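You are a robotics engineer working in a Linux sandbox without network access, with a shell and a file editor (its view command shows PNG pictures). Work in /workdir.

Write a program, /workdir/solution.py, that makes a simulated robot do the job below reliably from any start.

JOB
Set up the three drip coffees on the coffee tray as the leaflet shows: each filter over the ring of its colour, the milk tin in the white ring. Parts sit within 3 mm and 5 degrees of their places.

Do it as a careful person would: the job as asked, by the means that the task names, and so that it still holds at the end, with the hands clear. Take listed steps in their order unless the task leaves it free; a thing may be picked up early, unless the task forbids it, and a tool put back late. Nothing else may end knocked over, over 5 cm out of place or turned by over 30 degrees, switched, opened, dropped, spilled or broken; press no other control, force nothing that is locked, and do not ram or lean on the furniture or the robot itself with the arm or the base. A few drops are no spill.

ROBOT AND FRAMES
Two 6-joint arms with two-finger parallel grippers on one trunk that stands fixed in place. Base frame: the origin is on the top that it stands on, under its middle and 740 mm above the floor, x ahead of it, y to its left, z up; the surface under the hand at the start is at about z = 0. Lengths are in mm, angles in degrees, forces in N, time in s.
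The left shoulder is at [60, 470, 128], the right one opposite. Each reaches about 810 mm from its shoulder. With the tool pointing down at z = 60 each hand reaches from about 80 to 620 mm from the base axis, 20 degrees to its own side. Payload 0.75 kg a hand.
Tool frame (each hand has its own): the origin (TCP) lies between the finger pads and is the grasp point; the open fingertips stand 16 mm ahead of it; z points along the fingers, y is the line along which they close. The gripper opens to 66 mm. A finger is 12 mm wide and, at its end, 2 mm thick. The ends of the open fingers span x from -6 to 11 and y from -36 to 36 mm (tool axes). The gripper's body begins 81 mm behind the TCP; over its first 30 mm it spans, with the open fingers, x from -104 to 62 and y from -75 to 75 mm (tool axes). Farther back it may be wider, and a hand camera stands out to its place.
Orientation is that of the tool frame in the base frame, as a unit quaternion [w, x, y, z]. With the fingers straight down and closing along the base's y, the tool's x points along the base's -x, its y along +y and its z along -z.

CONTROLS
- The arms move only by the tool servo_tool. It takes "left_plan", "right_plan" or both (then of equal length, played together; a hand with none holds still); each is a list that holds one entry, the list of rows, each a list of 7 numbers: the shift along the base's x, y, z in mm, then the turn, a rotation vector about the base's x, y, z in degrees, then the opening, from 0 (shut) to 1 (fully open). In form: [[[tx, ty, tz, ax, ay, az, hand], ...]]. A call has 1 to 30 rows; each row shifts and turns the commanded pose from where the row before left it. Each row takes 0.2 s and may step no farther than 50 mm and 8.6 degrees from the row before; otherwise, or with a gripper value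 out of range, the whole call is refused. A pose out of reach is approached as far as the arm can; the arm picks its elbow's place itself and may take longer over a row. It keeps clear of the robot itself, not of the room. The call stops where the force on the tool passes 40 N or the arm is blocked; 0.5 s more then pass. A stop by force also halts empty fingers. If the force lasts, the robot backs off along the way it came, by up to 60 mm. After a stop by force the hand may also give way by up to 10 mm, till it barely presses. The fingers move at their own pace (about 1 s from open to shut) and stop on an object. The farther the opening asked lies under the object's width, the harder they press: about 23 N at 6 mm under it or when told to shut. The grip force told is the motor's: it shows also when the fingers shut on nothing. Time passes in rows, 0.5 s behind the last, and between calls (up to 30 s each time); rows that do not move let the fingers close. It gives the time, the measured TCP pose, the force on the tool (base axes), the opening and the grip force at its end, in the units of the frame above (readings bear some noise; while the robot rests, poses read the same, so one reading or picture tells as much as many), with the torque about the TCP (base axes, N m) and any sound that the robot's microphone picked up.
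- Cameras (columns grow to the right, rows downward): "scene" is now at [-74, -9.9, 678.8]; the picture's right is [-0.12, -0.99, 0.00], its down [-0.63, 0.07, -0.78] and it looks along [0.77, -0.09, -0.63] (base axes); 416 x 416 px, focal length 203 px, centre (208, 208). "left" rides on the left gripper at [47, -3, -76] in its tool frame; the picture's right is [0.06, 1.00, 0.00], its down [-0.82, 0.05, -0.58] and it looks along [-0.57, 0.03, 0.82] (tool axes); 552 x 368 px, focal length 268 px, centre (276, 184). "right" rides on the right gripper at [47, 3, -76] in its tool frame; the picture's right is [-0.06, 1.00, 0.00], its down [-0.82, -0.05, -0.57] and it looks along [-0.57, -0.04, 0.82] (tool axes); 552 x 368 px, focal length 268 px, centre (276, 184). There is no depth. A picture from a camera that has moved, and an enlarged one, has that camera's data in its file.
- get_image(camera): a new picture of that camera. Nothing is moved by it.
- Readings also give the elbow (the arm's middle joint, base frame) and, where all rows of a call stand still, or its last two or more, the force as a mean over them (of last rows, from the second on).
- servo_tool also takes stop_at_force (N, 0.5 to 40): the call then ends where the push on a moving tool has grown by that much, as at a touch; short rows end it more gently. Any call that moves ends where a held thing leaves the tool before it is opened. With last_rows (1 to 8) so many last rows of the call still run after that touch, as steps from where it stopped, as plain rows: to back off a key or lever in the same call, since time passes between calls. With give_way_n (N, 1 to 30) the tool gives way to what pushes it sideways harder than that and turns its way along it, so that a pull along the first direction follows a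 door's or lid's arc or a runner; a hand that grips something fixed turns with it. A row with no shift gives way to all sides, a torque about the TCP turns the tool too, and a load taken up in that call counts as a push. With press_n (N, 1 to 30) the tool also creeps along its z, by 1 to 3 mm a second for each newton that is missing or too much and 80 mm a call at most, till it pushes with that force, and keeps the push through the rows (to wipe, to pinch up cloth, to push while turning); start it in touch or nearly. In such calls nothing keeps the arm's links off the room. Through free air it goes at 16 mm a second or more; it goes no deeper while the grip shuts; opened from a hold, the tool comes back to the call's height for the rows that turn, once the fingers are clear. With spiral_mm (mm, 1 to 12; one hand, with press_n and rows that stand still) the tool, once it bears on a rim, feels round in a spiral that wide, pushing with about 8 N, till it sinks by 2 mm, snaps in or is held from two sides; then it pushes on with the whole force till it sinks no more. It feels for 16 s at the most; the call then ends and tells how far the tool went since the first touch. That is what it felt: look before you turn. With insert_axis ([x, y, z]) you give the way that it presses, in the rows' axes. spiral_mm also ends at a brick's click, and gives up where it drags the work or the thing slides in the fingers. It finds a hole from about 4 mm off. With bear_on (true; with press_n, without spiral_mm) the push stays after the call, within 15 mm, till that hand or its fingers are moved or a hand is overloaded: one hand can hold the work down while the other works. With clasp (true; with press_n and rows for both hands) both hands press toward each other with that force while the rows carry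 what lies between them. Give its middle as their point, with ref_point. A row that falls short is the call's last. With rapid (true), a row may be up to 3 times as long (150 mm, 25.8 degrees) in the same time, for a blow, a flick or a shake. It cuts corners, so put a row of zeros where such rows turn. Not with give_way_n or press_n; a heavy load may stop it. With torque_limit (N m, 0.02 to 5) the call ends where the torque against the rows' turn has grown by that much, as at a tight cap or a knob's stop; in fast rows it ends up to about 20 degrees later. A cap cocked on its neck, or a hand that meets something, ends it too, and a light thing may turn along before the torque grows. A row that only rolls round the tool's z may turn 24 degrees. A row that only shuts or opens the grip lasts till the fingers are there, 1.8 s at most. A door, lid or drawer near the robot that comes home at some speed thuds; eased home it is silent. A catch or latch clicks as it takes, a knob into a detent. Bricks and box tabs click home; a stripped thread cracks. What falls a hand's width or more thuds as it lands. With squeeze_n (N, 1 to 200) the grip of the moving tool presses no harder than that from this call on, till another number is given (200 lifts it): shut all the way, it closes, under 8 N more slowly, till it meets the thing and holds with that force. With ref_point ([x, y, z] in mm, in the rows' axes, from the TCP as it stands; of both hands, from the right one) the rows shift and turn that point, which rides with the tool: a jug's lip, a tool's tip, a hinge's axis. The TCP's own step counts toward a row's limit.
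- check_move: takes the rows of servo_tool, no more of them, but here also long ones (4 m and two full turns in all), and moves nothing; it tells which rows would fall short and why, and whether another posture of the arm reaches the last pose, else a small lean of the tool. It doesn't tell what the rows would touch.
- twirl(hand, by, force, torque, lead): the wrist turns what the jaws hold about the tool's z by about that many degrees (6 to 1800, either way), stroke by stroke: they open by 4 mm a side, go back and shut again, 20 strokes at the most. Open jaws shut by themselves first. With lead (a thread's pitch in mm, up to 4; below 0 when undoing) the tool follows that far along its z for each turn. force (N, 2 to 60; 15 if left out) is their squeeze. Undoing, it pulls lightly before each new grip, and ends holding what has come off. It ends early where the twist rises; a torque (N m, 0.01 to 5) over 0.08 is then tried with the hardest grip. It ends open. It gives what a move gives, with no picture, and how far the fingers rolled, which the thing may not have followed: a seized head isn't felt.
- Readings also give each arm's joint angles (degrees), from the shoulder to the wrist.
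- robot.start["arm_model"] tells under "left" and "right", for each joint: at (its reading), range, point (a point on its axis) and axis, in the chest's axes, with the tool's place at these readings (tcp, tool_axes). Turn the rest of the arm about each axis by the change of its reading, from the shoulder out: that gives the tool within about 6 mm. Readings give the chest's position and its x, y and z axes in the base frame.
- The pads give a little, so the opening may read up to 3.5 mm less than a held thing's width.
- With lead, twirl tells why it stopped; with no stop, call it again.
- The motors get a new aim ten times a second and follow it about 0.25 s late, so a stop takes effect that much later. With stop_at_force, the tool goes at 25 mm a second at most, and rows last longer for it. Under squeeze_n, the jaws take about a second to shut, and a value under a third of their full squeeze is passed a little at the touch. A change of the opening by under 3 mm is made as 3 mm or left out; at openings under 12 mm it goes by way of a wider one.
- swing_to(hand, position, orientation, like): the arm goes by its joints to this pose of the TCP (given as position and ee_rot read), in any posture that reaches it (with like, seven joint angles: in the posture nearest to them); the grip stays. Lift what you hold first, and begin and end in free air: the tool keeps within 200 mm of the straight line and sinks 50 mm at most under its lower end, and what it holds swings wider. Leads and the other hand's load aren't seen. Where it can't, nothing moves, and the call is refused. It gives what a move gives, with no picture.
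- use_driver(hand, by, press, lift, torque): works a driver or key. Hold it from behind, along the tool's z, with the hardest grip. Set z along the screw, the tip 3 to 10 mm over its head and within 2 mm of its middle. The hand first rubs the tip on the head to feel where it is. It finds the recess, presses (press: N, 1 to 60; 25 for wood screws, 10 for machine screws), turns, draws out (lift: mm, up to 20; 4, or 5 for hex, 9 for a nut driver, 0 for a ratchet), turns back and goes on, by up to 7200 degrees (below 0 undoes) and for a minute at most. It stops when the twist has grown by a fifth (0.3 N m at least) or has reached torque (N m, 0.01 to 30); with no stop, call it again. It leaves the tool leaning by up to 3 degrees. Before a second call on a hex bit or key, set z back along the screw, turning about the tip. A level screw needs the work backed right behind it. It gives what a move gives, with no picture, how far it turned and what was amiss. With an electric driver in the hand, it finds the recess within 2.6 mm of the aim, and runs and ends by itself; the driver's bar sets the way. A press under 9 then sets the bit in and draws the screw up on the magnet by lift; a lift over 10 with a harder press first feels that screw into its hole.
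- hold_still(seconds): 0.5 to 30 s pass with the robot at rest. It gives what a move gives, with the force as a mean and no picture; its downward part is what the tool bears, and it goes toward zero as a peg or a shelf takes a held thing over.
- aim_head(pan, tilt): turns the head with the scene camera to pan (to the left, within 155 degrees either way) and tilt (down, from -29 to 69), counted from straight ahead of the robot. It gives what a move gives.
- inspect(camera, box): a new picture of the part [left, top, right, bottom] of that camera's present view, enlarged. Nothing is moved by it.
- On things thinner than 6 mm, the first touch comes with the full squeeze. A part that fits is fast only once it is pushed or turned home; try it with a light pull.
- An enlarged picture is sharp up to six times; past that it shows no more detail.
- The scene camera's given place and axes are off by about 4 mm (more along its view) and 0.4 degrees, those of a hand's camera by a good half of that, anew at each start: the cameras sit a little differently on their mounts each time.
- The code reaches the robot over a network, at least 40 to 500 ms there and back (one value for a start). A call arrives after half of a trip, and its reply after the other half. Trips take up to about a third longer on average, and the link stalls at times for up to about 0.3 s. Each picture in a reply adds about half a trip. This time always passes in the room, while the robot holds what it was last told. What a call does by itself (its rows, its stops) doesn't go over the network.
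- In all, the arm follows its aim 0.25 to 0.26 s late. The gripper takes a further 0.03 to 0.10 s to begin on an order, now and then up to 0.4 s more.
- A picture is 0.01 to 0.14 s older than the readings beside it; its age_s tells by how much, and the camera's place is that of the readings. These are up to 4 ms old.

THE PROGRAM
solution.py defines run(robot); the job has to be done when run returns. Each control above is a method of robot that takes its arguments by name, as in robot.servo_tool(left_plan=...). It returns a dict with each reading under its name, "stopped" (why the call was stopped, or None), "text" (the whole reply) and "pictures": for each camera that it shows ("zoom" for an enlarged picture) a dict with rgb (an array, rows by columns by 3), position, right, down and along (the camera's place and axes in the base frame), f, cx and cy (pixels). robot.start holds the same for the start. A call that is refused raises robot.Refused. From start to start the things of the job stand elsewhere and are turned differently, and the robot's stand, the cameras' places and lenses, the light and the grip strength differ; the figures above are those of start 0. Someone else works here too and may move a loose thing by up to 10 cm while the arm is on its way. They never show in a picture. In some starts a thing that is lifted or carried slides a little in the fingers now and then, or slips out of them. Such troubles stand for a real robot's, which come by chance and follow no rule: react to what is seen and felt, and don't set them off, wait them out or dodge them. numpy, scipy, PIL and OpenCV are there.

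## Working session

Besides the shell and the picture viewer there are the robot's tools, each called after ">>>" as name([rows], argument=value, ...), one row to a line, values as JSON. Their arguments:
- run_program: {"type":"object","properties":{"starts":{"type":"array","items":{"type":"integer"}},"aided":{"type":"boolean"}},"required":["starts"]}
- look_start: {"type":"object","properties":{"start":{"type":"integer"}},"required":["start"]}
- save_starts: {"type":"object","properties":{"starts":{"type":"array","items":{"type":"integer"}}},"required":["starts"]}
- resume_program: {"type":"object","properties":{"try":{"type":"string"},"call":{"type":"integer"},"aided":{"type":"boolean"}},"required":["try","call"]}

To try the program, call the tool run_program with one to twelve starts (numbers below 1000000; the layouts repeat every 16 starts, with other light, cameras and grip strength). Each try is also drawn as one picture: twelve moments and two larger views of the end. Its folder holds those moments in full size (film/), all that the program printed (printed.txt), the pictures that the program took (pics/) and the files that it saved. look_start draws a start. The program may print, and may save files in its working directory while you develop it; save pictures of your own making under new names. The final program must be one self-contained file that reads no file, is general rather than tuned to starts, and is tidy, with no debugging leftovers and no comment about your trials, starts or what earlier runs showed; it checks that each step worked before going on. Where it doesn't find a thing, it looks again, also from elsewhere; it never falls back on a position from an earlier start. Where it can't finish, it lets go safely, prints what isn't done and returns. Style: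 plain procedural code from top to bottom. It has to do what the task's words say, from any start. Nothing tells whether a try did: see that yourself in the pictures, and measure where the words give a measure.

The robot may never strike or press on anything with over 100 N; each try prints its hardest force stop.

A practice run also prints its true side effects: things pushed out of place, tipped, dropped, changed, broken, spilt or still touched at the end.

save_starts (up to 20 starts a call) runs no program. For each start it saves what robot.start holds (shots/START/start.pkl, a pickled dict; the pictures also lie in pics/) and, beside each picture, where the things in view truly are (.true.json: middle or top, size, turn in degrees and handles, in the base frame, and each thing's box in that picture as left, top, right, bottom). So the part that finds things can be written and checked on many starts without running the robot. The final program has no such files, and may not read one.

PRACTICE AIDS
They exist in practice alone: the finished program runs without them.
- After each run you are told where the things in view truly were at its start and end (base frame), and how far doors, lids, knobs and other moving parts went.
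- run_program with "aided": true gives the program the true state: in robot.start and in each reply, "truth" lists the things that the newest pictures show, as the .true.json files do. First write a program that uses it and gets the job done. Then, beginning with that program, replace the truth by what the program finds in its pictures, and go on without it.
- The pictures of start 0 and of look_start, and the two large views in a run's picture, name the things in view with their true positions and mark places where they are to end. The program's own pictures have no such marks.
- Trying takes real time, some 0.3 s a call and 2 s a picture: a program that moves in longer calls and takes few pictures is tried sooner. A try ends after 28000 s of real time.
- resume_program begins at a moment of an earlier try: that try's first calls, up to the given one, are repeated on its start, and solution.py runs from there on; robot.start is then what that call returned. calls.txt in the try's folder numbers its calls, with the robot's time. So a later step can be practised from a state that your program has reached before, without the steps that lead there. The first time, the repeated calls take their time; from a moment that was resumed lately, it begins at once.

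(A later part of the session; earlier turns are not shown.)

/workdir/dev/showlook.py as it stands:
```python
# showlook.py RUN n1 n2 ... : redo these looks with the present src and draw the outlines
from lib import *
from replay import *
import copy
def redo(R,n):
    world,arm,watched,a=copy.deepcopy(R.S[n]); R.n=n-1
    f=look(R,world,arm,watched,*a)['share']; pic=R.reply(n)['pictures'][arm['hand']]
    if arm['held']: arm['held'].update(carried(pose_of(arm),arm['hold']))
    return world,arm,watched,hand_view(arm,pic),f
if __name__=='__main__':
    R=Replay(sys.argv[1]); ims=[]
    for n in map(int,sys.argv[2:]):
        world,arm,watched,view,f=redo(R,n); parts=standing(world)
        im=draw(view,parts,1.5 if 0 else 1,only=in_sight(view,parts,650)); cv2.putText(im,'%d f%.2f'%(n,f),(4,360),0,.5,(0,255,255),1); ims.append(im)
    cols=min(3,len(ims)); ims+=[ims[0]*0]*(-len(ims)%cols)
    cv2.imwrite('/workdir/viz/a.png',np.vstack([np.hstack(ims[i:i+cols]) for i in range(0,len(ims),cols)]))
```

```bash
cd /workdir; cat src/f_plan.py
```

```text
# ---------------------------------------------------------------- planning

# For each kind: how low the fingertips go on it, the top and the width of what they
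# pinch, and how far the fingers open to take it and to let it go.
GRIPS = {"glass": (65, 80, 57.5, 66, 66), "tin": (35, 52, 50, 66, 62),
         "plate": (10, 17, 56, 66, 66), "chamber": (47, 62, 57, 66, 66),
         "disc": (23.5, 32, 12.8, 34, 18), "lid": (18, 29, 15, 36, 28)}
# The same for a fallen part, which is taken from the side, round its body or its rim.
SIDE_GRIPS = {"glass": (45, 70, 56, 66, 66), "tin": (20, 45, 50, 66, 66),
              "chamber": (19, 42, 57, 66, 66), "disc": (-10.5, 40, 48, 62, 62),
              "lid": (-5, 40, 59.5, 66, 66)}
# For each kind: what it sits in, its height over that part's underside, how deep it dips
# in, and how far from that part's middle it may be aimed.
SEATS = {"tin": ("ring", 0, 12, 0), "glass": ("ring", 0, 12, 0), "plate": ("glass", 73.5, 6.5, 1.5),
         "chamber": ("plate", 8.5, 8.5, 0.9), "disc": ("chamber", 22, 40, 0.5),
         "lid": ("chamber", 56, 6, 0.7)}
STEPS = [("tin", "glass"), ("plate",), ("chamber",), ("disc",), ("lid",)]
LEANS = np.r_[0, 8, 14, 19, 24:52:4, 52:74:3] * DEG
SIDE_LEANS = np.array([74, 80, 88, 96, 104, 120, 136, 152, 168]) * DEG
SWERVES = np.r_[-96:-24:12, -24:24:8, 24:97:12] * DEG
BACK_OFF, LIFT, HOVER = 50.0, 16.0, 10.0
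SPARE_REACH, AMPLE_ROOM = 7.0, 16.0
EXTRA_MOVE, AWKWARD = 3.0, 12.0


def distance_map(profile):
    """The distance from a part over (height + 100, radius), at two cells a millimetre."""
    free = np.ones((560, 280), np.uint8)
    cv2.fillPoly(free, [np.int32(np.rint(np.array(profile) * 2 + [0, 200]))], 0)
    return cv2.distanceTransform(free, cv2.DIST_L2, cv2.DIST_MASK_PRECISE) / 2


DISTANCES = {kind: distance_map(shape["solid"]) for kind, shape in SHAPES.items()}


def clearance(points, margins, parts, blocks=()):
    """For each row of points, the least distance to the parts and blocks, less the margins."""
    shape, points = points.shape[:2], points.reshape(-1, 3)
    margins = np.tile(margins, shape[0])
    gaps = margins + AMPLE_ROOM
    for planes in blocks:
        gaps = np.minimum(gaps, (planes[:, :3] @ points.T + planes[:, 3:]).max(0))
    beyond = np.sum(points ** 2, 1) - (gaps.clip(0) + 52) ** 2
    for part in parts:
        middle = middle_of(part)
        near = np.flatnonzero(beyond + middle @ middle < points @ (2 * middle))
        for kind, origin, axes in pieces_of(part) if len(near) else []:
            local = (points[near] - origin) @ axes
            row = np.clip(2 * local[:, 2] + 200.5, 0, 559).astype(int)
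            column = np.minimum(2 * np.hypot(local[:, 0], local[:, 1]) + 0.5, 279).astype(int)
            gaps[near] = np.minimum(gaps[near], DISTANCES[kind][row, column])
    return (gaps - margins).reshape(shape).min(1)


def ground_of(world):
    """The table, the robot's own feet, the mat and the tray, as blocks."""
    mat = slab(*[(z, MAT_FROM[0], MAT_TO[0], MAT_FROM[1], MAT_TO[1]) for z in (0, -50)])
    tray = slab(*[(z, -TRAY_HALF, TRAY_HALF, -TRAY_HALF, TRAY_HALF) for z in (0, -50)])
    stands = [planes_of(box_corners(foot - [half, half, 200], foot + [half, half, 0]))
              for foot, half in ((SHOULDER["left"] - 40 * UP, 90), (SHOULDER["right"] - 40 * UP, 90), (POST_TOP, 60))]
    return [np.array([[0, 0, 1.0, 0]])] + stands + [
        placed_planes(planes_of(corners), world[name]["p"], world[name]["R"])
        for name, corners in (("mat", mat), ("tray", tray))]


def robot_points(hand, poses, opening, load=None):
    """Points on the arm and its load at each pose, and the room that each point needs."""
    load = np.zeros((0, 3)) if load is None else load
    finger = FINGER_SKIN + [0, opening / 2, 0]
    finger_margin = 1 + np.clip(-10 - FINGER_SKIN[:, 2], 0, 50) / 10
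    tool = np.vstack([finger, finger * [1, -1, 1], GRIPPER_SKIN, load])
    margins = np.r_[finger_margin, finger_margin, np.full(len(GRIPPER_SKIN), 7.0), np.zeros(len(load)),
                    np.full(10, 18.0), np.linspace(52, 36, 10)]
    shares = np.linspace(0, 1, 10)[:, None]
    points = []
    for position, axes in poses:
        q, _ = inverse(hand, position, axes)
        beam = about_z(q[0]) @ about_y(q[1])[:, 2] * UPPER_ARM
        shoulder, elbow, wrist = forward(hand, q)[3][1:4]
        points.append(np.vstack([tool @ axes.T + position, shoulder + (0.3 + 0.7 * shares) * beam,
                                 elbow + shares * (wrist - elbow)]))
    return np.array(points), margins


def heading_of(hand, position):
    return np.arctan2(position[1] - SHOULDER[hand][1], position[0] - SHOULDER[hand][0])


def nearer_hand(place):
    return min(HANDS, key=lambda hand: np.linalg.norm(place - SHOULDER[hand]))


def yaw_of(axes):
    return np.arctan2(axes[1, 0], axes[0, 0])


def aligning(start, end):
    """The least turn that takes one direction to another."""
    hinge = np.cross(start, end)
    return turn(unit(hinge) * np.arctan2(np.linalg.norm(hinge), start @ end))


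def shifted(pose, shift):
    return pose[0] + shift, pose[1]


def backed_off(pose, distance):
    return shifted(pose, -distance * pose[1][:, 2])


def grip_of(part, lean):
    return (SIDE_GRIPS if lean > LEANS[-1] else GRIPS)[part["kind"]]


def gripping(part, lean, azimuth):
    """The tool's pose that pinches the part in the middle of the pads.

    The lean and the azimuth count as if the part stood upright.
    """
    low, top = grip_of(part, lean)[:2]
    pad = PAD @ pointing(0, lean).T
    height = low - pad[:, 2].min()
    ahead = pad[pad[:, 2] + height < top, 0].mean()
    frame = aligning(UP, part["R"][:, 2]) @ about_z(azimuth)
    return part["p"] + frame @ [-ahead, 0, height], frame @ pointing(0, lean)


def hold_of(pose, part):
    """The part's place and axes in the tool's frame."""
    return (part["p"] - pose[0]) @ pose[1], pose[1].T @ part["R"]


def pose_cost(hand, pose, rise, opening, touching, others, world):
    """How awkward it is to work at this pose, from above and from behind; None if it can't be."""
    poses = [backed_off(pose, share * BACK_OFF) for share in (0, 0.2, 0.5, 1)] + [shifted(pose, rise * UP)]
    reach = min(reach_left(hand, poses[k]) for k in (4, 0, 3))
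    if reach < 0:
        return None
    points, margins = robot_points(hand, poses, opening)
    snug = clearance(points[:3], margins, touching, world["ground"]).min()
    if snug < 0 and clearance(points[:3], margins / 2, touching, world["ground"]).min() < 0:
        return None
    room = clearance(points, margins, others, [world["leaflet"]]).min()
    if room < 2:
        return None
    return (max(0, 14 - room) ** 2 / 15 + 6 * max(0, -snug)
            + max(0, 45 - reach) ** 2 / 220 + 2 * max(0, SPARE_REACH - reach))


def tipping(goal, lean):
    """How far a part that is held very much from the side is tipped as it meets the mat."""
    if goal.get("seat") or is_fallen(goal):
        return 0
    return max(0, lean - (60 if HEIGHT[goal["kind"]] > 40 else 52) * DEG)


def setting_down(goal, lean, azimuth):
    """The part as it is let go at the goal. Leaning fingers reach less deep into a chamber."""
    if goal["kind"] == "disc" and goal.get("seat"):
        return dict(goal, p=goal["p"] + UP * np.interp(lean / DEG, [14, 24, 44, 56], [0, 2.5, 9, 13]))
    tipped = tipping(goal, lean)
    return dict(goal, p=goal["p"] + UP * FOOT * np.sin(tipped),
                R=turn(about_z(azimuth)[:, 1] * tipped) @ goal["R"])


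def depth_of(part):
    """How deep a part dips into what it sits in."""
    return SEATS[part["kind"]][2] if part.get("seat") else 0


def likeness(move, hand, lean, take):
    """One for the same grip as in that move, falling to zero for a quite different one."""
    apart = np.hypot(lean - move["lean"], (take - move["take"]) / 2)
    return (hand == move["hand"]) * np.exp(-(apart / (12 * DEG)) ** 2)


def upright_grips(part, goal, hand):
    """Ways to hold a standing part, as (effort, lean, azimuth to take it, azimuth to put it)."""
    farthest = max(np.linalg.norm((body["p"] - SHOULDER[hand])[:2]) for body in (part, goal))
    first, second = heading_of(hand, part["p"]), heading_of(hand, goal["p"])
    for lean, swerve in itertools.product(LEANS, SWERVES):
        if farthest > 600 + 215 * np.sin(lean + tilt_of(part)):
            continue
        fall = setting_down(goal, lean, 0)["p"][2] - goal["p"][2]
        turned = first + swerve + yaw_of(goal["R"]) - yaw_of(part["R"]) - second
        for last in [(turned + np.pi / 2) % np.pi - np.pi / 2] if part["kind"] == "chamber" else SWERVES[3:-3]:
            effort = (8 + 10 * lean ** 2) * lean ** 2 + 2.5 * swerve ** 2 + 6 * last ** 2 + fall
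            yield effort, lean, first + swerve, second + last


def side_grips(part, goal, hand):
    """The same for a fallen part, to stand it on the mat or to lay it down elsewhere."""
    most_tipping = (30 if HEIGHT[part["kind"]] > 40 else 53) * DEG
    for lean, roll in itertools.product(SIDE_LEANS, SWERVES / 2):
        if goal.get("seat") or tipping(goal, lean) > most_tipping:
            continue
        effort = 10 * tipping(goal, lean) + 4 * (lean - tilt_of(part)) ** 2 + 6 * roll ** 2
        if is_fallen(goal):
            yield effort, lean, top_heading(part) + roll, top_heading(goal) + roll
        else:
            for last in np.arange(-48, 49, 24) * DEG:
                yield effort + 6 * last ** 2, lean, top_heading(part) + roll, heading_of(hand, goal["p"]) + last


def moves_for(world, part, goal, others, hands=HANDS):
    """The ways for one hand to take the part to the goal, from the easiest on."""
    seat, under = goal.get("seat"), [other for other in others if other is part.get("seat")]
    near_goal = [other for other in others if other is not seat]
    near_part = [other for other in others if other is not part.get("seat")]
    grips = [(effort + 8 * sum(likeness(move, hand, lean, take) for move in part.get("failed", [])),
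              hand, lean, take, put) for hand in hands
             for effort, lean, take, put in (side_grips if is_fallen(part) else upright_grips)(part, goal, hand)]
    costs, ready = {}, []
    for effort, hand, lean, take, put in sorted(grips) + [(np.inf,) + (None,) * 4]:
        ready.sort(key=lambda move: move["cost"])
        while ready and ready[0]["cost"] <= effort:
            yield ready.pop(0)
        if hand is None:
            break
        _, _, _, wide, release = grip_of(part, lean)
        landed = setting_down(goal, lean, put)
        rise = HOVER + max(0, goal["p"][2] + depth_of(goal) - landed["p"][2])
        if ("put", hand, lean, put) not in costs:
            costs["put", hand, lean, put] = pose_cost(
                hand, gripping(landed, lean, put), rise, release,
                [landed] + [seat] * (seat is not None), near_goal, world)
        if costs["put", hand, lean, put] is None:
            continue
        if ("take", hand, lean, take) not in costs:
            costs["take", hand, lean, take] = pose_cost(
                hand, gripping(part, lean, take), LIFT + depth_of(part), wide, [part] + under, near_part, world)
        if costs["take", hand, lean, take] is not None:
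            cost = effort + costs["put", hand, lean, put] + costs["take", hand, lean, take]
            ready.append({"cost": cost, "hand": hand, "lean": lean, "take": take, "put": put,
                          "part": part, "goal": landed, "rise": rise})


def lean_and_roll(hand, pose):
    """The tool's heading from the shoulder, its lean as a turn seen from there, and its roll."""
    heading = heading_of(hand, pose[0])
    axes = about_z(-heading) @ pose[1]
    lean = aligning(-UP, axes[:, 2])
    return np.r_[heading, turn_of(lean), yaw_of(lean.T @ axes @ pointing(0, 0).T)]


def poses_between(hand, start, end, shares):
    """Poses on the straight way; the tool turns the way that the wrist can follow."""
    first, last = lean_and_roll(hand, start), lean_and_roll(hand, end)
    return [(start[0] + share * (end[0] - start[0]), about_z(angles[0]) @ turn(angles[1:4]) @ pointing(angles[4], 0))
            for share, angles in zip(shares, first + np.outer(shares, last - first))]


def distance_between(start, end):
    """The way from pose to pose, with a degree of turn counted as four millimetres."""
    return max(np.linalg.norm(end[0] - start[0]),
               4 * np.linalg.norm(turn_of(end[1] @ start[1].T)) / DEG)


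def raised(hand, pose, height, drawn_in):
    """The pose lifted to a height, and drawn in as far as it must be to stay in reach."""
    inward = -about_z(heading_of(hand, pose[0]))[:, 0]
    pose = shifted(pose, max(0, height - pose[0][2]) * UP + drawn_in * inward)
    for _ in range(12):
        missing = SPARE_REACH - inverse(hand, *pose)[1]
        if missing <= 0:
            break
        pose = shifted(pose, (missing + 2) * inward)
    return pose


def route(world, hand, start, end, opening, obstacles, load=None):
    """The corners of a low way from pose to pose that keeps clear of things, or None."""
    blocks = world["ground"] + [world["leaflet"]]
    ends = clearance(*robot_points(hand, [start, end], opening, load), obstacles, blocks)
    for wanted, drawn_in, height in itertools.product((14, 7), (0, 60), range(30, 330, 20)):
        if height < min(start[0][2], end[0][2]) - 20:
            continue
        corners = [start, raised(hand, start, height, drawn_in), raised(hand, end, height, drawn_in), end]
        poses = [pose for a, b in zip(corners, corners[1:]) for pose in poses_between(
            hand, a, b, np.linspace(0, 1, int(distance_between(a, b) / 14) + 2)[1:])]
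        if min(reach_left(hand, pose) for pose in poses) < min(4, reach_left(hand, start)):
            continue
        places = np.array([pose[0] for pose in poses])
        needed = np.minimum(ends[0] - 1 + 0.25 * np.linalg.norm(places - start[0], axis=1),
                            ends[1] - 1 + 0.25 * np.linalg.norm(places - end[0], axis=1))
        room = clearance(*robot_points(hand, poses, opening, load), obstacles, blocks)
        if (room >= np.minimum(needed, wanted)).all():
            return corners[1:]
    return None


def load_of(part, hold):
    return skin_of_part(part) @ hold[1].T + hold[0]


def can_carry(world, move, others):
    """Whether there is a way from the lifted part to the place over its goal."""
    taking = gripping(move["part"], move["lean"], move["take"])
    putting = gripping(move["goal"], move["lean"], move["put"])
    load = load_of(move["part"], hold_of(taking, move["part"]))
    return route(world, move["hand"], shifted(taking, (LIFT + depth_of(move["part"])) * UP),
                 shifted(putting, move["rise"] * UP), grip_of(move["part"], move["lean"])[2], others, load) is not None


def best_move(world, part, goal, others, hands=HANDS):
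    for move in itertools.islice(moves_for(world, part, goal, others, hands), 0, 24, 3):
        if can_carry(world, move, others):
            return move
    return None


def placed_part(world, kind, ring):
    """The part of this kind that is set up over the ring, or the ring itself."""
    if kind == "ring":
        return world["rings"][ring]
    return next((part for part in world["parts"]
                 if part["kind"] == kind and part.get("ring") == ring), None)


def rings_for(kind):
    return ("white",) if kind == "tin" else COLOURS


def goal_of(world, kind, ring):
    """Where a part of this kind belongs over the ring, by what stands there so far."""
    below, height, _, play = SEATS[kind]
    seat = placed_part(world, below, ring) or goal_of(world, below, ring)
    inward = (world["rings"][ring]["p"] - seat["p"]) * [1, 1, 0]
    place = seat["p"] + height * UP + unit(inward) * min(play, np.linalg.norm(inward))
    goal = new_part(kind, None, place, world["tray"]["R"] @ about_z(np.pi / 2))
    return dict(goal, seat=seat, ring=ring, handles=True)


def open_goals(world, kinds):
    return [goal_of(world, kind, ring) for kind in kinds for ring in rings_for(kind)
            if placed_part(world, kind, ring) is None]


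def foreseen(world, part, goal):
    """What will stand around when the part's turn comes, at the most."""
    step = next(k for k, kinds in enumerate(STEPS) if part["kind"] in kinds)
    earlier = sum(STEPS[:step], ())
    staying = [other for other in standing(world, part)
               if other["kind"] not in earlier or other.get("ring")]
    coming = [other for other in open_goals(world, earlier + STEPS[step])
              if other["ring"] != goal["ring"] or other["kind"] not in (goal["kind"], goal["seat"]["kind"])]
    return staying + coming


def later_cost(world, part, goal, hands=HANDS):
    """The cost of taking the part straight to its goal when its turn comes."""
    move = best_move(world, part, goal, foreseen(world, part, goal), hands)
    return np.inf if move is None else move["cost"]


def known_cost(world, part, goal):
    costs = part.setdefault("costs", {})
    if goal["ring"] not in costs:
        costs[goal["ring"]] = later_cost(world, part, goal)
    return costs[goal["ring"]]


def pairings(world, kind):
    """The loose parts of a kind, each with its goal and the cost of taking it straight there."""
    parts = [part for part in world["parts"] if part["kind"] == kind and not part.get("ring")]
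    goals = open_goals(world, [kind])
    costs = {(i, j): known_cost(world, part, goal) for i, part in enumerate(parts)
             for j, goal in enumerate(goals) if part["colour"] in (None, goal["ring"])}
    orders = [list(enumerate(order)) for order in itertools.permutations(range(len(goals)), len(parts))]
    best = min((order for order in orders if all(pair in costs for pair in order)), default=[],
               key=lambda order: sum(min(costs[i, j], 30) + 0.002 * np.linalg.norm(
                   parts[i]["p"] - goals[j]["p"]) for i, j in order))
    return [(parts[i], goals[j], costs[i, j]) for i, j in sorted(best, key=lambda pair: pair[1])]


def room_at(world, part, spot):
    """The free room around the part if it stood at the spot."""
    size = 40 if part["kind"] == "chamber" else RADIUS[part["kind"]]
    return min(np.linalg.norm((spot - middle_of(other))[:2]) - RADIUS[other["kind"]]
               for other in world["parts"] + [dict(part, p=np.full(3, 1e4))] if other is not part) - size


def free_spots(world, part):
    """Level places on the mat with room around them, each with the room that it has."""
    mat, tray = world["mat"], world["tray"]
    spots = []
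    for x, y in itertools.product(np.arange(MAT_FROM[0] + FOOT + 8, MAT_TO[0] - FOOT - 6, 18),
                                  np.arange(MAT_FROM[1] + FOOT + 8, MAT_TO[1] - FOOT - 6, 18)):
        spot = mat["p"] + mat["R"] @ [x, y, 0]
        off_tray = np.maximum(np.abs((spot - tray["p"]) @ tray["R"])[:2] - TRAY_HALF, 0)
        room = min(np.linalg.norm(off_tray) - RADIUS[part["kind"]], room_at(world, part, spot))
        if room > 8:
            spots.append((spot, room))
    return spots


def stretch(hand, place):
    """A rough cost of working that far from the shoulder."""
    return (max(0, np.linalg.norm((place - SHOULDER[hand])[:2]) - 540) / 70) ** 2


def stop_at(part, spot, hand, goal):
    """The part as it should stand at a spot for this hand to take it on to the goal."""
    swing = heading_of(hand, spot) - heading_of(hand, goal["p"])
    return dict(part, p=np.array(spot), R=about_z(swing) @ goal["R"], seat=None, ring=None,
                handles=not is_fallen(part))


def imagined(world, gone, come=()):
    """The world as it would be without some parts, and with some others."""
    kept = [part for part in world["parts"] if not any(part is other for other in gone)]
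    return dict(world, parts=[*come, *kept])


def parking_move(world, part, goal):
    """A move to a spot on the mat from which the part can later be taken to its goal."""
    guesses = [(min(stretch(first, part["p"]) + stretch(first, spot) for first in HANDS)
                + 2 * stretch(second, spot) + 2 * stretch(second, goal["p"])
                + max(0, 35 - room) / 6 + np.linalg.norm(spot - part["p"]) / 300, second, tuple(spot), room)
               for spot, room in free_spots(world, part) for second in HANDS]
    tried, found = [], []
    for _, second, spot, room in sorted(guesses):
        if len(tried) == 14 or len(found) == 3:
            break
        if any(hand == second and np.hypot(spot[0] - x, spot[1] - y) < 40 for hand, x, y, _ in tried):
            continue
        tried.append((second, *spot))
        stop = stop_at(part, spot, second, goal)
        move = best_move(world, part, stop, standing(world, part))
        then = imagined(world, [part], [stop])
        if move and (onward := later_cost(then, stop, goal, [second])) < np.inf:
            found.append(dict(move, cost=move["cost"] + max(0, 25 - room) / 6 + EXTRA_MOVE + onward))
    return min(found, key=lambda move: move["cost"], default=None)


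def shared_stops(world, part, goal):
    """The part as it would stand at spots that both hands reach."""
    spots = sorted(free_spots(world, part), key=lambda pair: max(0, 35 - pair[1]) / 6 + sum(
        stretch(hand, pair[0]) for hand in HANDS))
    spots = [spot for spot, _ in spots[:9:4]]
    if room_at(world, part, world["tray"]["p"]) > 20:
        spots.insert(0, world["tray"]["p"])
    return [stop_at(part, spot, nearer_hand(goal["p"]), goal) for spot in spots]


def laid_at(part, spot, heading):
    """A fallen part as it would lie at a spot, with its top toward the heading."""
    axes = about_z(heading - top_heading(part)) @ part["R"]
    return dict(part, p=spot + lying_offset(part["kind"], axes), R=axes)


def lying_stops(world, part, _):
    """A fallen part as it would lie at roomy spots in easy reach, turned in several ways."""
    hand = nearer_hand(part["p"])
    spots = sorted(free_spots(world, part), key=lambda pair: max(0, 45 - pair[1]) / 6 + abs(
        np.linalg.norm((pair[0] - SHOULDER[hand])[:2]) - 450) / 50)
    return [laid_at(part, spot, heading_of(hand, spot) + swing * DEG)
            for spot, _ in spots[:9:4] for swing in (110, -110, 0)]


def passing_move(world, part, goal):
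    """A move to a stop from which the part can be parked."""
    for stop in (lying_stops if is_fallen(part) else shared_stops)(world, part, goal):
        move = best_move(world, part, stop, standing(world, part))
        if move and (onward := parking_move(imagined(world, [part], [stop]), stop, goal)):
            return dict(move, cost=move["cost"] + EXTRA_MOVE + onward["cost"])
    return None


def fetching_move(world, part, goal, cost):
    """A first move that makes the part's way to its goal cheaper than the given cost, or None."""
    best = None
    for search in (parking_move, passing_move):
        move = search(world, part, goal) if cost > AWKWARD else None
        if move and move["cost"] < cost:
            best, cost = move, move["cost"]
    return best


def can_take(world, part):
    return any(moves_for(world, part, dict(part, seat=None), standing(world, part)))


def neighbours_of(world, part):
    """The loose parts around a part, from the nearest on."""
    others = [other for other in world["parts"] if other is not part and not other.get("ring")]
    return sorted(others, key=lambda other: np.linalg.norm(other["p"] - part["p"]))[:5]


def in_the_way(world, part):
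    """The fewest neighbours that have to go for a hand to get at the part."""
    groups = (group for count in range(4)
              for group in itertools.combinations(neighbours_of(world, part), count))
    return next((group for group in groups if can_take(imagined(world, group), part)), ())


def clearing_move(world, part, neighbours):
    """A move that takes one of these neighbours to a roomy spot, out of the way to the part."""
    for other in neighbours:
        apart = np.linalg.norm(other["p"] - part["p"])
        spots = [(np.linalg.norm(spot - other["p"]) / 40 - min(room, 35) / 4, tuple(spot))
                 for spot, room in free_spots(world, other)
                 if np.linalg.norm(spot - part["p"]) > apart + 50]
        for _, spot in sorted(spots)[:40:5]:
            stop = dict(other, p=np.array(spot), R=about_z(yaw_of(other["R"])), seat=None)
            move = best_move(world, other, stop, standing(world, other))
            if move and can_take(imagined(world, neighbours, [stop]), part):
                return move
    return None


def next_move(world):
    """The next move: setting a part right, fetching one that lies badly, or the leaflet's next part."""
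    for part in world["parts"]:
        if part.pop("again", False):
            goal = goal_of(world, part["kind"], part["ring"])
            if move := best_move(world, part, goal, standing(world, part)):
                return move
    kinds = next((kinds for kinds in STEPS if open_goals(world, kinds)), None)
    if kinds is None:
        return None
    pairs = [pair for step in STEPS for kind in step for pair in pairings(world, kind)]
    for part, goal, _ in pairs:
        if (is_fallen(part) or part["p"][2] > TRAY_TOP - 5) and (move := parking_move(world, part, goal)):
            return move
    for part, goal, cost in sorted(pairs, key=lambda pair: pair[2] < np.inf):
        if "weighed" not in part["costs"]:
            move = fetching_move(world, part, goal, cost)
            if move is None and cost == np.inf:
                move = clearing_move(world, part, in_the_way(world, part))
            if move:
                return move
            part["costs"]["weighed"] = True
    due = [(part, goal) for part, goal, _ in pairs if part["kind"] in kinds]
    for part, goal in due:
        if move := best_move(world, part, goal, standing(world, part)):
            return move
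    for part, goal in due:
        blocking = in_the_way(world, part) or neighbours_of(world, part)[:2]
        if move := fetching_move(world, part, goal, np.inf) or clearing_move(world, part, blocking):
            return move
    return None
```

```bash
cd /workdir; ls runs | tail -30; cat dev/ev.sh; dev/ev.sh 024_start130 | head -120; cat dev/x_log.py; cat dev/t63.py; cat dev/t60.py; cat dev/replay.py
```

```text
021_start5
021_start9
022_start0
022_start1
022_start2
022_start5
022_start6
022_start7
023_start107
023_start111
023_start112
023_start113
023_start114
023_start115
023_start116
023_start117
023_start118
023_start119
023_start120
023_start121
024_start111
024_start113
024_start115
024_start122
024_start123
024_start124
024_start125
024_start126
024_start127
024_start130
#!/bin/bash
# events of runs, with the move that they belong to
for r in "$@"; do echo "== $r"; awk '/ MOVE /{m=$0; next} /^ *[0-9]+ [A-Z][A-Z]/{if(m!=""&&$2!="END"&&!($2=="FOUND"&&$4=="least")){print m; m=""} print}' /workdir/runs/$r/notes.txt | cut -c1-220; done
== 024_start130
 13 FOUND 16 least 0.59
 86 MOVE t190 tin: [674. 253.   5.] -> white left lean 40 take 0 put 0 cost 8
100 STOPPED servo_tool stopped in row 10 (left hand): the held thing left the tool; the commanded pose is now the measured one
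100 SOUND thud, thud
101 FORGET tin: [669.8 252.7  58.3]
103 TROUBLE it slipped out
103 RESURVEY
138 FOUND []
138 FOUND []
138 HANDSEARCH [('tin', None)]
140 FOUND []
142 FOUND [('tin:', [517.0, 56.0, 64.0], [-0.25, 0.36, 0.9], 0.64)]
144 AGAIN tin: 0.43>0.43 [0. 0. 0.] [0. 0. 0.]
144 MOVE t287 tin: [522.  47.  39.] -> [502. 241.   8.] left lean 0 take 0 put 0 cost 9
146 AGAIN tin: 0.36>0.52 [  3.1 -11.1 -10.1] [-5.  -3.9  0.4]
146 TROUBLE things have moved
146 RESURVEY
181 FORGET tin: [525.7  34.6  30.1]
181 FOUND []
181 FOUND [('tin:', [500.0, 32.0, 65.0], [-0.46, -0.03, 0.89], 0.42)]
183 AGAIN tin: 0.27>0.27 [0. 0. 0.] [0. 0. 0.]
183 FORGET tin: [511.6  32.7  42. ]
183 FOUND []
183 HANDSEARCH [('tin', None)]
185 FOUND [('tin:', [415.0, 55.0, 64.0], [-0.18, 0.46, 0.87], 0.77)]
187 AGAIN tin: 0.45>0.45 [0. 0. 0.] [0. 0. 0.]
187 MOVE t370 tin: [419.  42.  42.] -> [502. 259.   8.] left lean 0 take 0 put 0 cost 9
189 AGAIN tin: 0.36>0.36 [0. 0. 0.] [0. 0. 0.]
189 FORGET tin: [417.9  42.9  41.2]
189 TROUBLE it isn't where it was
189 RESURVEY
223 FOUND []
223 FOUND []
223 HANDSEARCH [('tin', None)]
225 FOUND [('tin:', [508.0, 51.0, 66.0], [-0.46, 0.24, 0.86], 0.57)]
227 AGAIN tin: 0.38>0.38 [0. 0. 0.] [0. 0. 0.]
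227 FORGET tin: [518.7  44.9  41.9]
229 FOUND [('tin:', [416.0, 55.0, 64.0], [-0.19, 0.45, 0.87], 0.63)]
231 AGAIN tin: 0.39>0.39 [0. 0. 0.] [0. 0. 0.]
231 FORGET tin: [420.4  43.2  41.9]
233 FOUND [('tin:', [508.0, 55.0, 67.0], [-0.4, 0.38, 0.83], 0.56)]
235 AGAIN tin: 0.43>0.54 [ 5.5  5.  14. ] [ -6.6 -13.7   4.4]
235 MOVE t485 tin: [524.  50.  59.] -> [502. 241.   8.] left lean 8 take 48 put 0 cost 15
237 AGAIN tin: 0.28>0.28 [0. 0. 0.] [0. 0. 0.]
237 FORGET tin: [524.5  50.   59.3]
237 TROUBLE it isn't where it was
237 RESURVEY
272 FOUND []
272 FOUND []
272 HANDSEARCH [('tin', None)]
274 FOUND [('tin:', [511.0, -23.0, 53.0], [-0.16, -0.14, 0.98], 0.53)]
277 AGAIN tin: 0.29>0.56 [-17.8   5.5  -9.7] [-10.2  11.8   0.3]
277 MOVE t563 tin: [497. -14.  18.] -> [502. 241.   8.] left lean 32 take 0 put 0 cost 13
281 AGAIN tin: 0.15>0.15 [0. 0. 0.] [0. 0. 0.]
281 FORGET tin: [497.  -13.8  17.9]
281 TROUBLE it isn't where it was
281 RESURVEY
316 FOUND []
316 FOUND []
316 HANDSEARCH [('tin', None)]
318 FOUND [('tin:', [517.0, -87.0, 65.0], [-0.51, -0.3, 0.8], 0.66)]
320 AGAIN tin: 0.32>0.51 [ 2.7 -5.3 -7.3] [  6.3 -10.   -0.2]
320 MOVE t641 tin: [533. -84.  37.] -> [484. 295.   8.] left lean 52 take -36 put -36 cost 30
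324 AGAIN tin: 0.21>0.21 [0. 0. 0.] [0. 0. 0.]
324 FORGET tin: [533.  -84.5  37.2]
324 TROUBLE it isn't where it was
324 RESURVEY
359 FOUND []
359 FOUND []
359 HANDSEARCH [('tin', None)]
361 FOUND []
363 FOUND [('tin:', [390.0, 54.0, 56.0], [-0.1, -0.02, 0.99], 0.52)]
366 AGAIN tin: 0.22>0.72 [ 10.3   6.5 -10.3] [1.3 8.4 0.2]
366 MOVE t746 tin: [403.  61.  20.] -> [502. 259.   8.] left lean 8 take 0 put 0 cost 9
368 AGAIN tin: 0.28>0.51 [  2.5  -5.1 -11.6] [11.1 11.9  0.6]
368 TROUBLE things have moved
368 RESURVEY
403 FORGET tin: [405.2  55.8   8.6]
403 FOUND []
403 FOUND [('tin:', [398.0, 29.0, 65.0], [-0.54, -0.13, 0.83], 0.49)]
405 AGAIN tin: 0.26>0.26 [0. 0. 0.] [0. 0. 0.]
405 FORGET tin: [411.6  32.4  43.3]
405 FOUND []
405 HANDSEARCH [('tin', None)]
407 FOUND [('tin:', [400.0, 63.0, 65.0], [0.16, -0.13, 0.98], 0.53)]
409 AGAIN tin: 0.24>0.61 [  0.8   2.6 -11.6] [-2.8 -5.  -0.3]
426 MOVE t904 glass: [375. 223.   8.] -> [610. 187.   8.] left lean 24 take 0 put 0 cost 6
445 AGAIN glass: 0.59>0.59 [0. 0. 0.] [0. 0. 0.]
588 MOVE t1424 glass: [609. 188.   8.] -> [376. 222.   8.] left lean 24 take 0 put 0 cost 11
590 AGAIN glass: 0.60>0.60 [0. 0. 0.] [0. 0. 0.]
608 MOVE t1484 glass: [376. 223.   8.] -> [610. 187.   8.] left lean 24 take 0 put 0 cost 6
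625 AGAIN glass: 0.59>0.59 [0. 0. 0.] [0. 0. 0.]
660 MOVE t1655 glass: [609. 188.   8.] -> [376. 222.   8.] left lean 24 take 0 put 0 cost 11
662 AGAIN glass: 0.60>0.60 [0. 0. 0.] [0. 0. 0.]
697 MOVE t1772 glass: [609. 188.   8.] -> [376. 222.   8.] left lean 24 take 0 put 0 cost 11
699 AGAIN glass: 0.59>0.59 [0. 0. 0.] [0. 0. 0.]
770 MOVE t2004 glass: [608. 188.   8.] -> [376. 222.   8.] left lean 24 take 0 put 0 cost 11
772 AGAIN glass: 0.59>0.59 [0. 0. 0.] [0. 0. 0.]
823 MOVE t2177 glass: [376. 222.   8.] -> [610. 187.   8.] left lean 24 take 0 put 0 cost 6
841 AGAIN glass: 0.60>0.60 [0. 0. 0.] [0. 0. 0.]
841 MOVE t2235 glass: [609. 187.   8.] -> [376. 222.   8.] left lean 24 take 0 put 0 cost 11
843 AGAIN glass: 0.60>0.60 [0. 0. 0.] [0. 0. 0.]
1144 MOVE t3216 glass: [375. 223.   8.] -> [610. 187.   8.] left lean 24 take 0 put 0 cost 6
1153 EASE FAILED 6 [-1.4  2.6 15.9] tilt 1.4
1155 TROUBLE the fingers didn't get round it
1155 RESURVEY
1189 FORGET tin: [396.6  69.1  27.8]
1189 FOUND []
1189 FOUND []
1189 HANDSEARCH [('tin', None)]
1191 FOUND [('tin:', [402.0, -9.0, 64.0], [-0.07, -0.4, 0.91], 0.54)]
1194 AGAIN tin: 0.40>0.60 [21.5 19.1 11.4] [ 21.3 -19.7  -5.5]
1194 MOVE t3332 tin: [425.  20.  51.] -> [502. 259.   8.] left lean 44 take -36 put 16 cost 21
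1198 AGAIN tin: 0.07>0.07 [0. 0. 0.] [0. 0. 0.]
1198 FORGET tin: [424.9  20.4  50.6]
1198 TROUBLE it isn't where it was
1198 RESURVEY
1233 FOUND []
1233 FOUND [('tin:', [397.0, 29.0, 66.0], [-0.55, -0.13, 0.82], 0.42)]


# ======== dev logging
import pickle as _pk, time as _tm, traceback as _tb, copy as _cp
_LOG=[]; _SNAP={}; _TXT=[]; _S={'n':0,'truth':[], 't0':_tm.process_time()}
np.set_printoptions(precision=1,suppress=True,linewidth=200)
def note(*a):
    _TXT.append('%3d '%_S['n']+' '.join(str(x) for x in a))
def _strip(r): return dict(r,pictures={k:{a:b for a,b in p.items() if a!='rgb'} for k,p in r.get('pictures',{}).items()})
class _Rec:
    def __init__(s,robot):
        s.r=robot; s.start=robot.start; s.Refused=robot.Refused; _LOG.append(('start',{},_strip(robot.start)))
    def __getattr__(s,name):
        f=getattr(s.r,name)
        def g(**kw):
            _S['n']+=1
            try: r=f(**kw)
            except s.Refused as e: note('REFUSED',name,e); _S['n']-=1; raise
            _LOG.append((name,kw,_strip(r)))
            if r.get('stopped'): note('STOPPED',name,r['stopped'])
            if 'time' in r: _S['time']=r['time']
            for k in r:
                if 'sound' in k or 'hear' in k: note('SOUND',r[k])
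            return r
        return g
def _nm(p): return p['kind']+':'+str(p['colour'] or '')
def _light(world): return {k:v for k,v in world.items() if k not in('head','latest','changed')}
_o={k:globals()[k] for k in 'look do_move run ease_to resurvey follow judge_seat find_again forget set_aside search_by_hand find_parts putting'.split()}
def look(robot,world,arm,watched=None,*a,**k):
    _SNAP[_S['n']+1]=_cp.deepcopy((_light(world),arm,watched,a))
    p0=pose_of(arm); h0=arm.get('hold'); w0=None if watched is None else dict(watched)
    v=_o['look'](robot,world,arm,watched,*a,**k); d=twist_between(p0,pose_of(arm)); t='   look f%.2f d%s %s'%(v['share'],d[:3],d[3:]/DEG)
    if arm['held']: d=twist_between(h0,arm['hold']); t+=' held %.2f %s %s w%.1f'%(arm['held']['share'],d[:3],d[3:]/DEG,arm['width'])
    if watched is not None: d=twist_between((w0['p'],w0['R']),(watched['p'],watched['R'])); t+=' %s %.2f %s %s'%(watched['kind'],watched.get('share',0),d[:3],d[3:]/DEG)
    note(t)
    for p in standing(world):
        if p.get('doubted'): note('DOUBT',_nm(p),p['p'])
    return v
def find_again(view,part,others):
    w0=dict(part); r=_o['find_again'](view,part,others); d=twist_between((w0['p'],w0['R']),(part['p'],part['R'])); note('AGAIN',_nm(part),'%.2f>%.2f'%(w0.get('share',0),r),d[:3],d[3:]/DEG); return r
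def ease_to(robot,arm,pose,point,way,tol,gate=0.0):
    n=_S['n']; r=_o['ease_to'](robot,arm,pose,point,way,tol,gate); note('   ease' if r else 'EASE FAILED',_S['n']-n,place_of(pose_of(arm),point)-place_of(pose,point),'tilt %.1f'%(np.linalg.norm(turn_of(pose_of(arm)[1]@pose[1].T))/DEG)); return r
def forget(world,part): note('FORGET',_nm(part),part['p']); _o['forget'](world,part)
def set_aside(*a): note('ASIDE'); _o['set_aside'](*a)
def search_by_hand(robot,world):
    if missing_parts(world): note('HANDSEARCH',missing_parts(world))
    _o['search_by_hand'](robot,world)
def find_parts(view,world,*a,**k):
    n=len(world['parts']); wanted=missing_parts(world); _o['find_parts'](view,world,*a,**k); r=world['parts'][n:]
    if len(wanted)>8: note('FOUND',len(r),'least %.2f'%min(p['share'] for p in r))
    elif wanted: note('FOUND',[(_nm(p),middle_of(p).round().tolist(),p['R'][:,2].round(2).tolist(),round(float(p['share']),2)) for p in r])
    return r
def resurvey(robot,world,*a,**k):
    _SNAP['r%d'%(_S['n']+1)]=_cp.deepcopy(_light(world)); note('RESURVEY'); r=_o['resurvey'](robot,world,*a,**k)
    if missing_parts(world): note('MISSING',missing_parts(world))
    return r
def judge_seat(view,world,p):
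    z=p['p'][2]; tilt=np.arccos(min(1,p['R'][2,2]))/DEG; _o['judge_seat'](view,world,p)
    note('REDO off' if p['again'] else '   ok off',(p['p']-world['rings'][p['ring']]['p'])[:2].round(1),'dz %.1f tilt %.1f'%(z-goal_of(world,p['kind'],p['ring'])['p'][2],tilt),'yaw %.1f'%((yaw_of(p['R'])-yaw_of(world['tray']['R']))/DEG%180-90) if p['kind']=='chamber' else '',p['fault'] or '')
def do_move(robot,world,m):
    _S['world']=world; p,g,h=m['part'],m['goal'],m['hand']
    note('MOVE t%.0f'%_S.get('time',0),_nm(p),p['p'].round(),'->',g.get('ring') or g['p'].round(),h,'lean %.0f take %.0f put %.0f cost %.0f'%(m['lean']/DEG,(m['take']-heading_of(h,p['p']))/DEG,(m['put']-heading_of(h,g['p']))/DEG,m['cost']))
    t=_o['do_move'](robot,world,m)
    if t: note('TROUBLE',t)
    return t
def run(robot):
    try: _o['run'](_Rec(robot))
    except Exception: note('CRASH',_tb.format_exc()); print(_tb.format_exc()[-600:])
    note('END cpu %.0f'%(_tm.process_time()-_S['t0']))
    if type(robot).__name__!='Replay':
        open('notes.txt','w').write('\n'.join(_TXT)+'\n'); _pk.dump((_LOG,_SNAP,{k:v for k,v in _S.get('world',{}).get('head',{}).items() if k in('p','R','f','centre')}),open('log.pkl','wb'))
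# redo all resurveys of runs whose world lacks a part, and the hand searches
from t60 import *
from showlook import redo as redo_look
for run in sys.argv[1:]:
    R=Replay(run); print(run)
    for k in [k for k in R.S if isinstance(k,str)]:
        if any(m[0] in('glass','tin') for m in missing_parts(R.S[k])): redo(R,int(k[1:]))
    for n in sorted(k for k in R.S if isinstance(k,int)):
        w,arm,watched,_=R.S[n]
        if watched is None and not arm['held'] and missing_parts(w) and n<250:
            w,arm,_,view,f=redo_look(R,n); c=view['p']+view['R'][:,2]*view['p'][2]/-view['R'][2,2]; t0=time.time()
            if c[0]>800: continue
            F=find_parts(view,w,np.clip([c[:2]-150,c[:2]+150],*TABLE_AREA),anywhere,True,0.3)
            print('  hand',n,c.round(),[(p['kind'],middle_of(p).round().tolist(),p['R'][:,2].round(2).tolist(),round(float(p['share']),2)) for p in F],'%.0fs'%(time.time()-t0),flush=True)
# t60.py RUN n x0 y0 x1 y1: redo the resurvey that began at call n with the present src; draw a crop
from lib import *
from replay import *
import copy,time
def survey_at(R,n):
    w=copy.deepcopy(R.S['r%d'%n]); ns=[k for k,(name,kw,r) in enumerate(R.L) if name=='get_image' and kw['camera']=='scene']
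    m=min(k for k in ns if k>=n); whole=R.reply(m)['pictures']['scene']; tiles=[]; m+=1
    while m<len(R.L) and R.L[m][0]=='inspect': tiles.append(R.reply(m)['pictures']['zoom']); m+=1
    w['head']=dict(view_of(R.reply(ns[0])['pictures']['scene']),p=R.H['p'],R=R.H['R']); w['latest']=view_of(whole)
    return w,head_view(w,stitched(whole,tiles))
def crop(view,parts,box,scale=2,mark=True):
    px=project(view,box_corners([box[0],box[1],0],[box[2],box[3],80])); a=np.int32(px.min(0)).clip(0)*scale; b=np.int32(px.max(0))*scale
    im=draw(view,parts if mark else [],scale); return im[a[1]:b[1],a[0]:b[0]]
def redo(R,n):
    import lib
    w,view=survey_at(R,n); lib.survey=lambda *a: view; lib.search_by_hand=lambda *a: None; lib.borne_out=lambda *a: True; before=list(w['parts']); t0=time.time()
    resurvey(None,w)
    print('r%d %.0fs'%(n,time.time()-t0),'lost',[(p['kind'],p['p'].round().tolist()) for p in before if not any(p is q for q in w['parts'])],
      'found',[(p['kind'],p['colour'],middle_of(p).round().tolist(),p['R'][:,2].round(2).tolist(),round(float(p['share']),2)) for p in w['parts'] if not any(p is q for q in before)],'missing',missing_parts(w),flush=True)
    return w,view
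if __name__=='__main__':
    R=Replay(sys.argv[1]); w,view=redo(R,int(sys.argv[2])); box=list(map(float,sys.argv[3:7]))
    if box: cv2.imwrite('/workdir/viz/a.png',np.hstack([crop(view,standing(w),box,2,False),crop(view,standing(w),box)]))
# from replay import *; G=load(run); R=Replay(run); G['run'](R)   (uses the run's own solution.py)
import pickle,glob,os,cv2,numpy as np
class Done(BaseException): pass
def pictures_by_call(run,L):
    files=sorted(glob.glob(f'/workdir/runs/{run}/pics/*.png'),key=lambda f:int(os.path.basename(f).split('_')[0]))
    out={}; k=0
    files=[f for f in files if not os.path.basename(f).startswith('000_')]
    for n,(name,kw,r) in enumerate(L):
        if n==0: continue
        for cam in r.get('pictures',{}):
            out[n,cam]=files[k]; k+=1
    assert k==len(files),(k,len(files))
    return out
class Replay:
    class Refused(Exception): pass
    def __init__(s,run,stop=None):
        s.L,s.S,s.H=pickle.load(open(f'/workdir/runs/{run}/log.pkl','rb')); s.n=0; s.stop=stop
        s.files=pictures_by_call(run,s.L); s.start=s.L[0][2]
    def reply(s,n):
        r=s.L[n][2]
        return dict(r,pictures={c:dict(p,rgb=cv2.imread(s.files[n,c])[:,:,::-1].copy()) for c,p in r.get('pictures',{}).items()})
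    def __getattr__(s,name):
        def g(**kw):
            s.n+=1
            if s.stop and s.n>s.stop or s.n>=len(s.L): raise Done()
            assert s.L[s.n][0]==name,(s.n,name,s.L[s.n][0])
            return s.reply(s.n)
        return g
def load(run):
    G={'__name__':'sol'}; exec(compile(open(f'/workdir/runs/{run}/solution.py').read(),'sol','exec'),G); return G
```

```bash
cd /workdir/dev; cat showlook.py; cat lib.py; OMP_NUM_THREADS=1 python showlook.py 024_start130 144 187 366 409
```

```text
# showlook.py RUN n1 n2 ... : redo these looks with the present src and draw the outlines
from lib import *
from replay import *
import copy
def redo(R,n):
    world,arm,watched,a=copy.deepcopy(R.S[n]); R.n=n-1
    f=look(R,world,arm,watched,*a)['share']; pic=R.reply(n)['pictures'][arm['hand']]
    if arm['held']: arm['held'].update(carried(pose_of(arm),arm['hold']))
    return world,arm,watched,hand_view(arm,pic),f
if __name__=='__main__':
    R=Replay(sys.argv[1]); ims=[]
    for n in map(int,sys.argv[2:]):
        world,arm,watched,view,f=redo(R,n); parts=standing(world)
        im=draw(view,parts,1.5 if 0 else 1,only=in_sight(view,parts,650)); cv2.putText(im,'%d f%.2f'%(n,f),(4,360),0,.5,(0,255,255),1); ims.append(im)
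    cols=min(3,len(ims)); ims+=[ims[0]*0]*(-len(ims)%cols)
    cv2.imwrite('/workdir/viz/a.png',np.vstack([np.hstack(ims[i:i+cols]) for i in range(0,len(ims),cols)]))
import glob,pickle,sys,json
sys.path.insert(0,'/workdir/dev')
for _f in sorted(glob.glob('/workdir/src/[a-y]_*.py')): exec(compile(open(_f).read(),_f,'exec'))
np.set_printoptions(precision=2,suppress=True,linewidth=200)
def truth_parts(things):
    out=[]
    for t in things:
        n=t['name']; c=np.array(t['centre'])
        if 'tray' in n:
            for col,dx,dy in (('white',1,1),('teal',1,-1),('gold',-1,1),('red',-1,-1)):
                out.append(new_part('ring',col,[c[0]+52*dx,c[1]+52*dy,22]))
            continue
        kind=[k for k in ('glass','tin','plate','chamber','disc','lid') if k in n.split()]
        if not kind: continue
        kind=kind[0]; col=n.split()[0] if kind in('plate','chamber','lid') else None
        p=new_part(kind,col,c-[0,0,HEIGHT[kind]/2],about_z(t['yaw']*DEG)); p['tilt']=t['tilt']; p['handles']=True
        out.append(p)
    return out
def draw(view,parts,scale=2,only=None,col=(255,0,255)):
    im=cv2.resize(view['rgb'][:,:,::-1],None,fx=scale,fy=scale,interpolation=cv2.INTER_CUBIC)
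    for part in (only or parts):
        P,T=visible_outline(view,part,parts)
        for u in project(view,P):
            x,y=np.rint((u+.5)*scale-.5).astype(int); im[y:y+1+(scale>1),x:x+1+(scale>1)]=col
    return im
def mat(q): return Rotation.from_quat([q[1],q[2],q[3],q[0]]).as_matrix()
def shade(view,im,D=300):
    h,w=view['rgb'].shape[:2]; uu,vv=np.meshgrid(np.arange(w),np.arange(h))
    d=np.c_[(uu.ravel()-view['centre'][0])/view['f'],(vv.ravel()-view['centre'][1])/view['f'],np.ones(h*w)]@view['R'].T
    m=hidden_by_blocks(view['p']+D*d,view['p'],view['blocks']).reshape(h,w).astype(np.uint8)
    m=cv2.resize(m,im.shape[1::-1],interpolation=cv2.INTER_NEAREST)
    cv2.drawContours(im,cv2.findContours(m,cv2.RETR_LIST,cv2.CHAIN_APPROX_NONE)[0],-1,(0,255,0),1); return im
```

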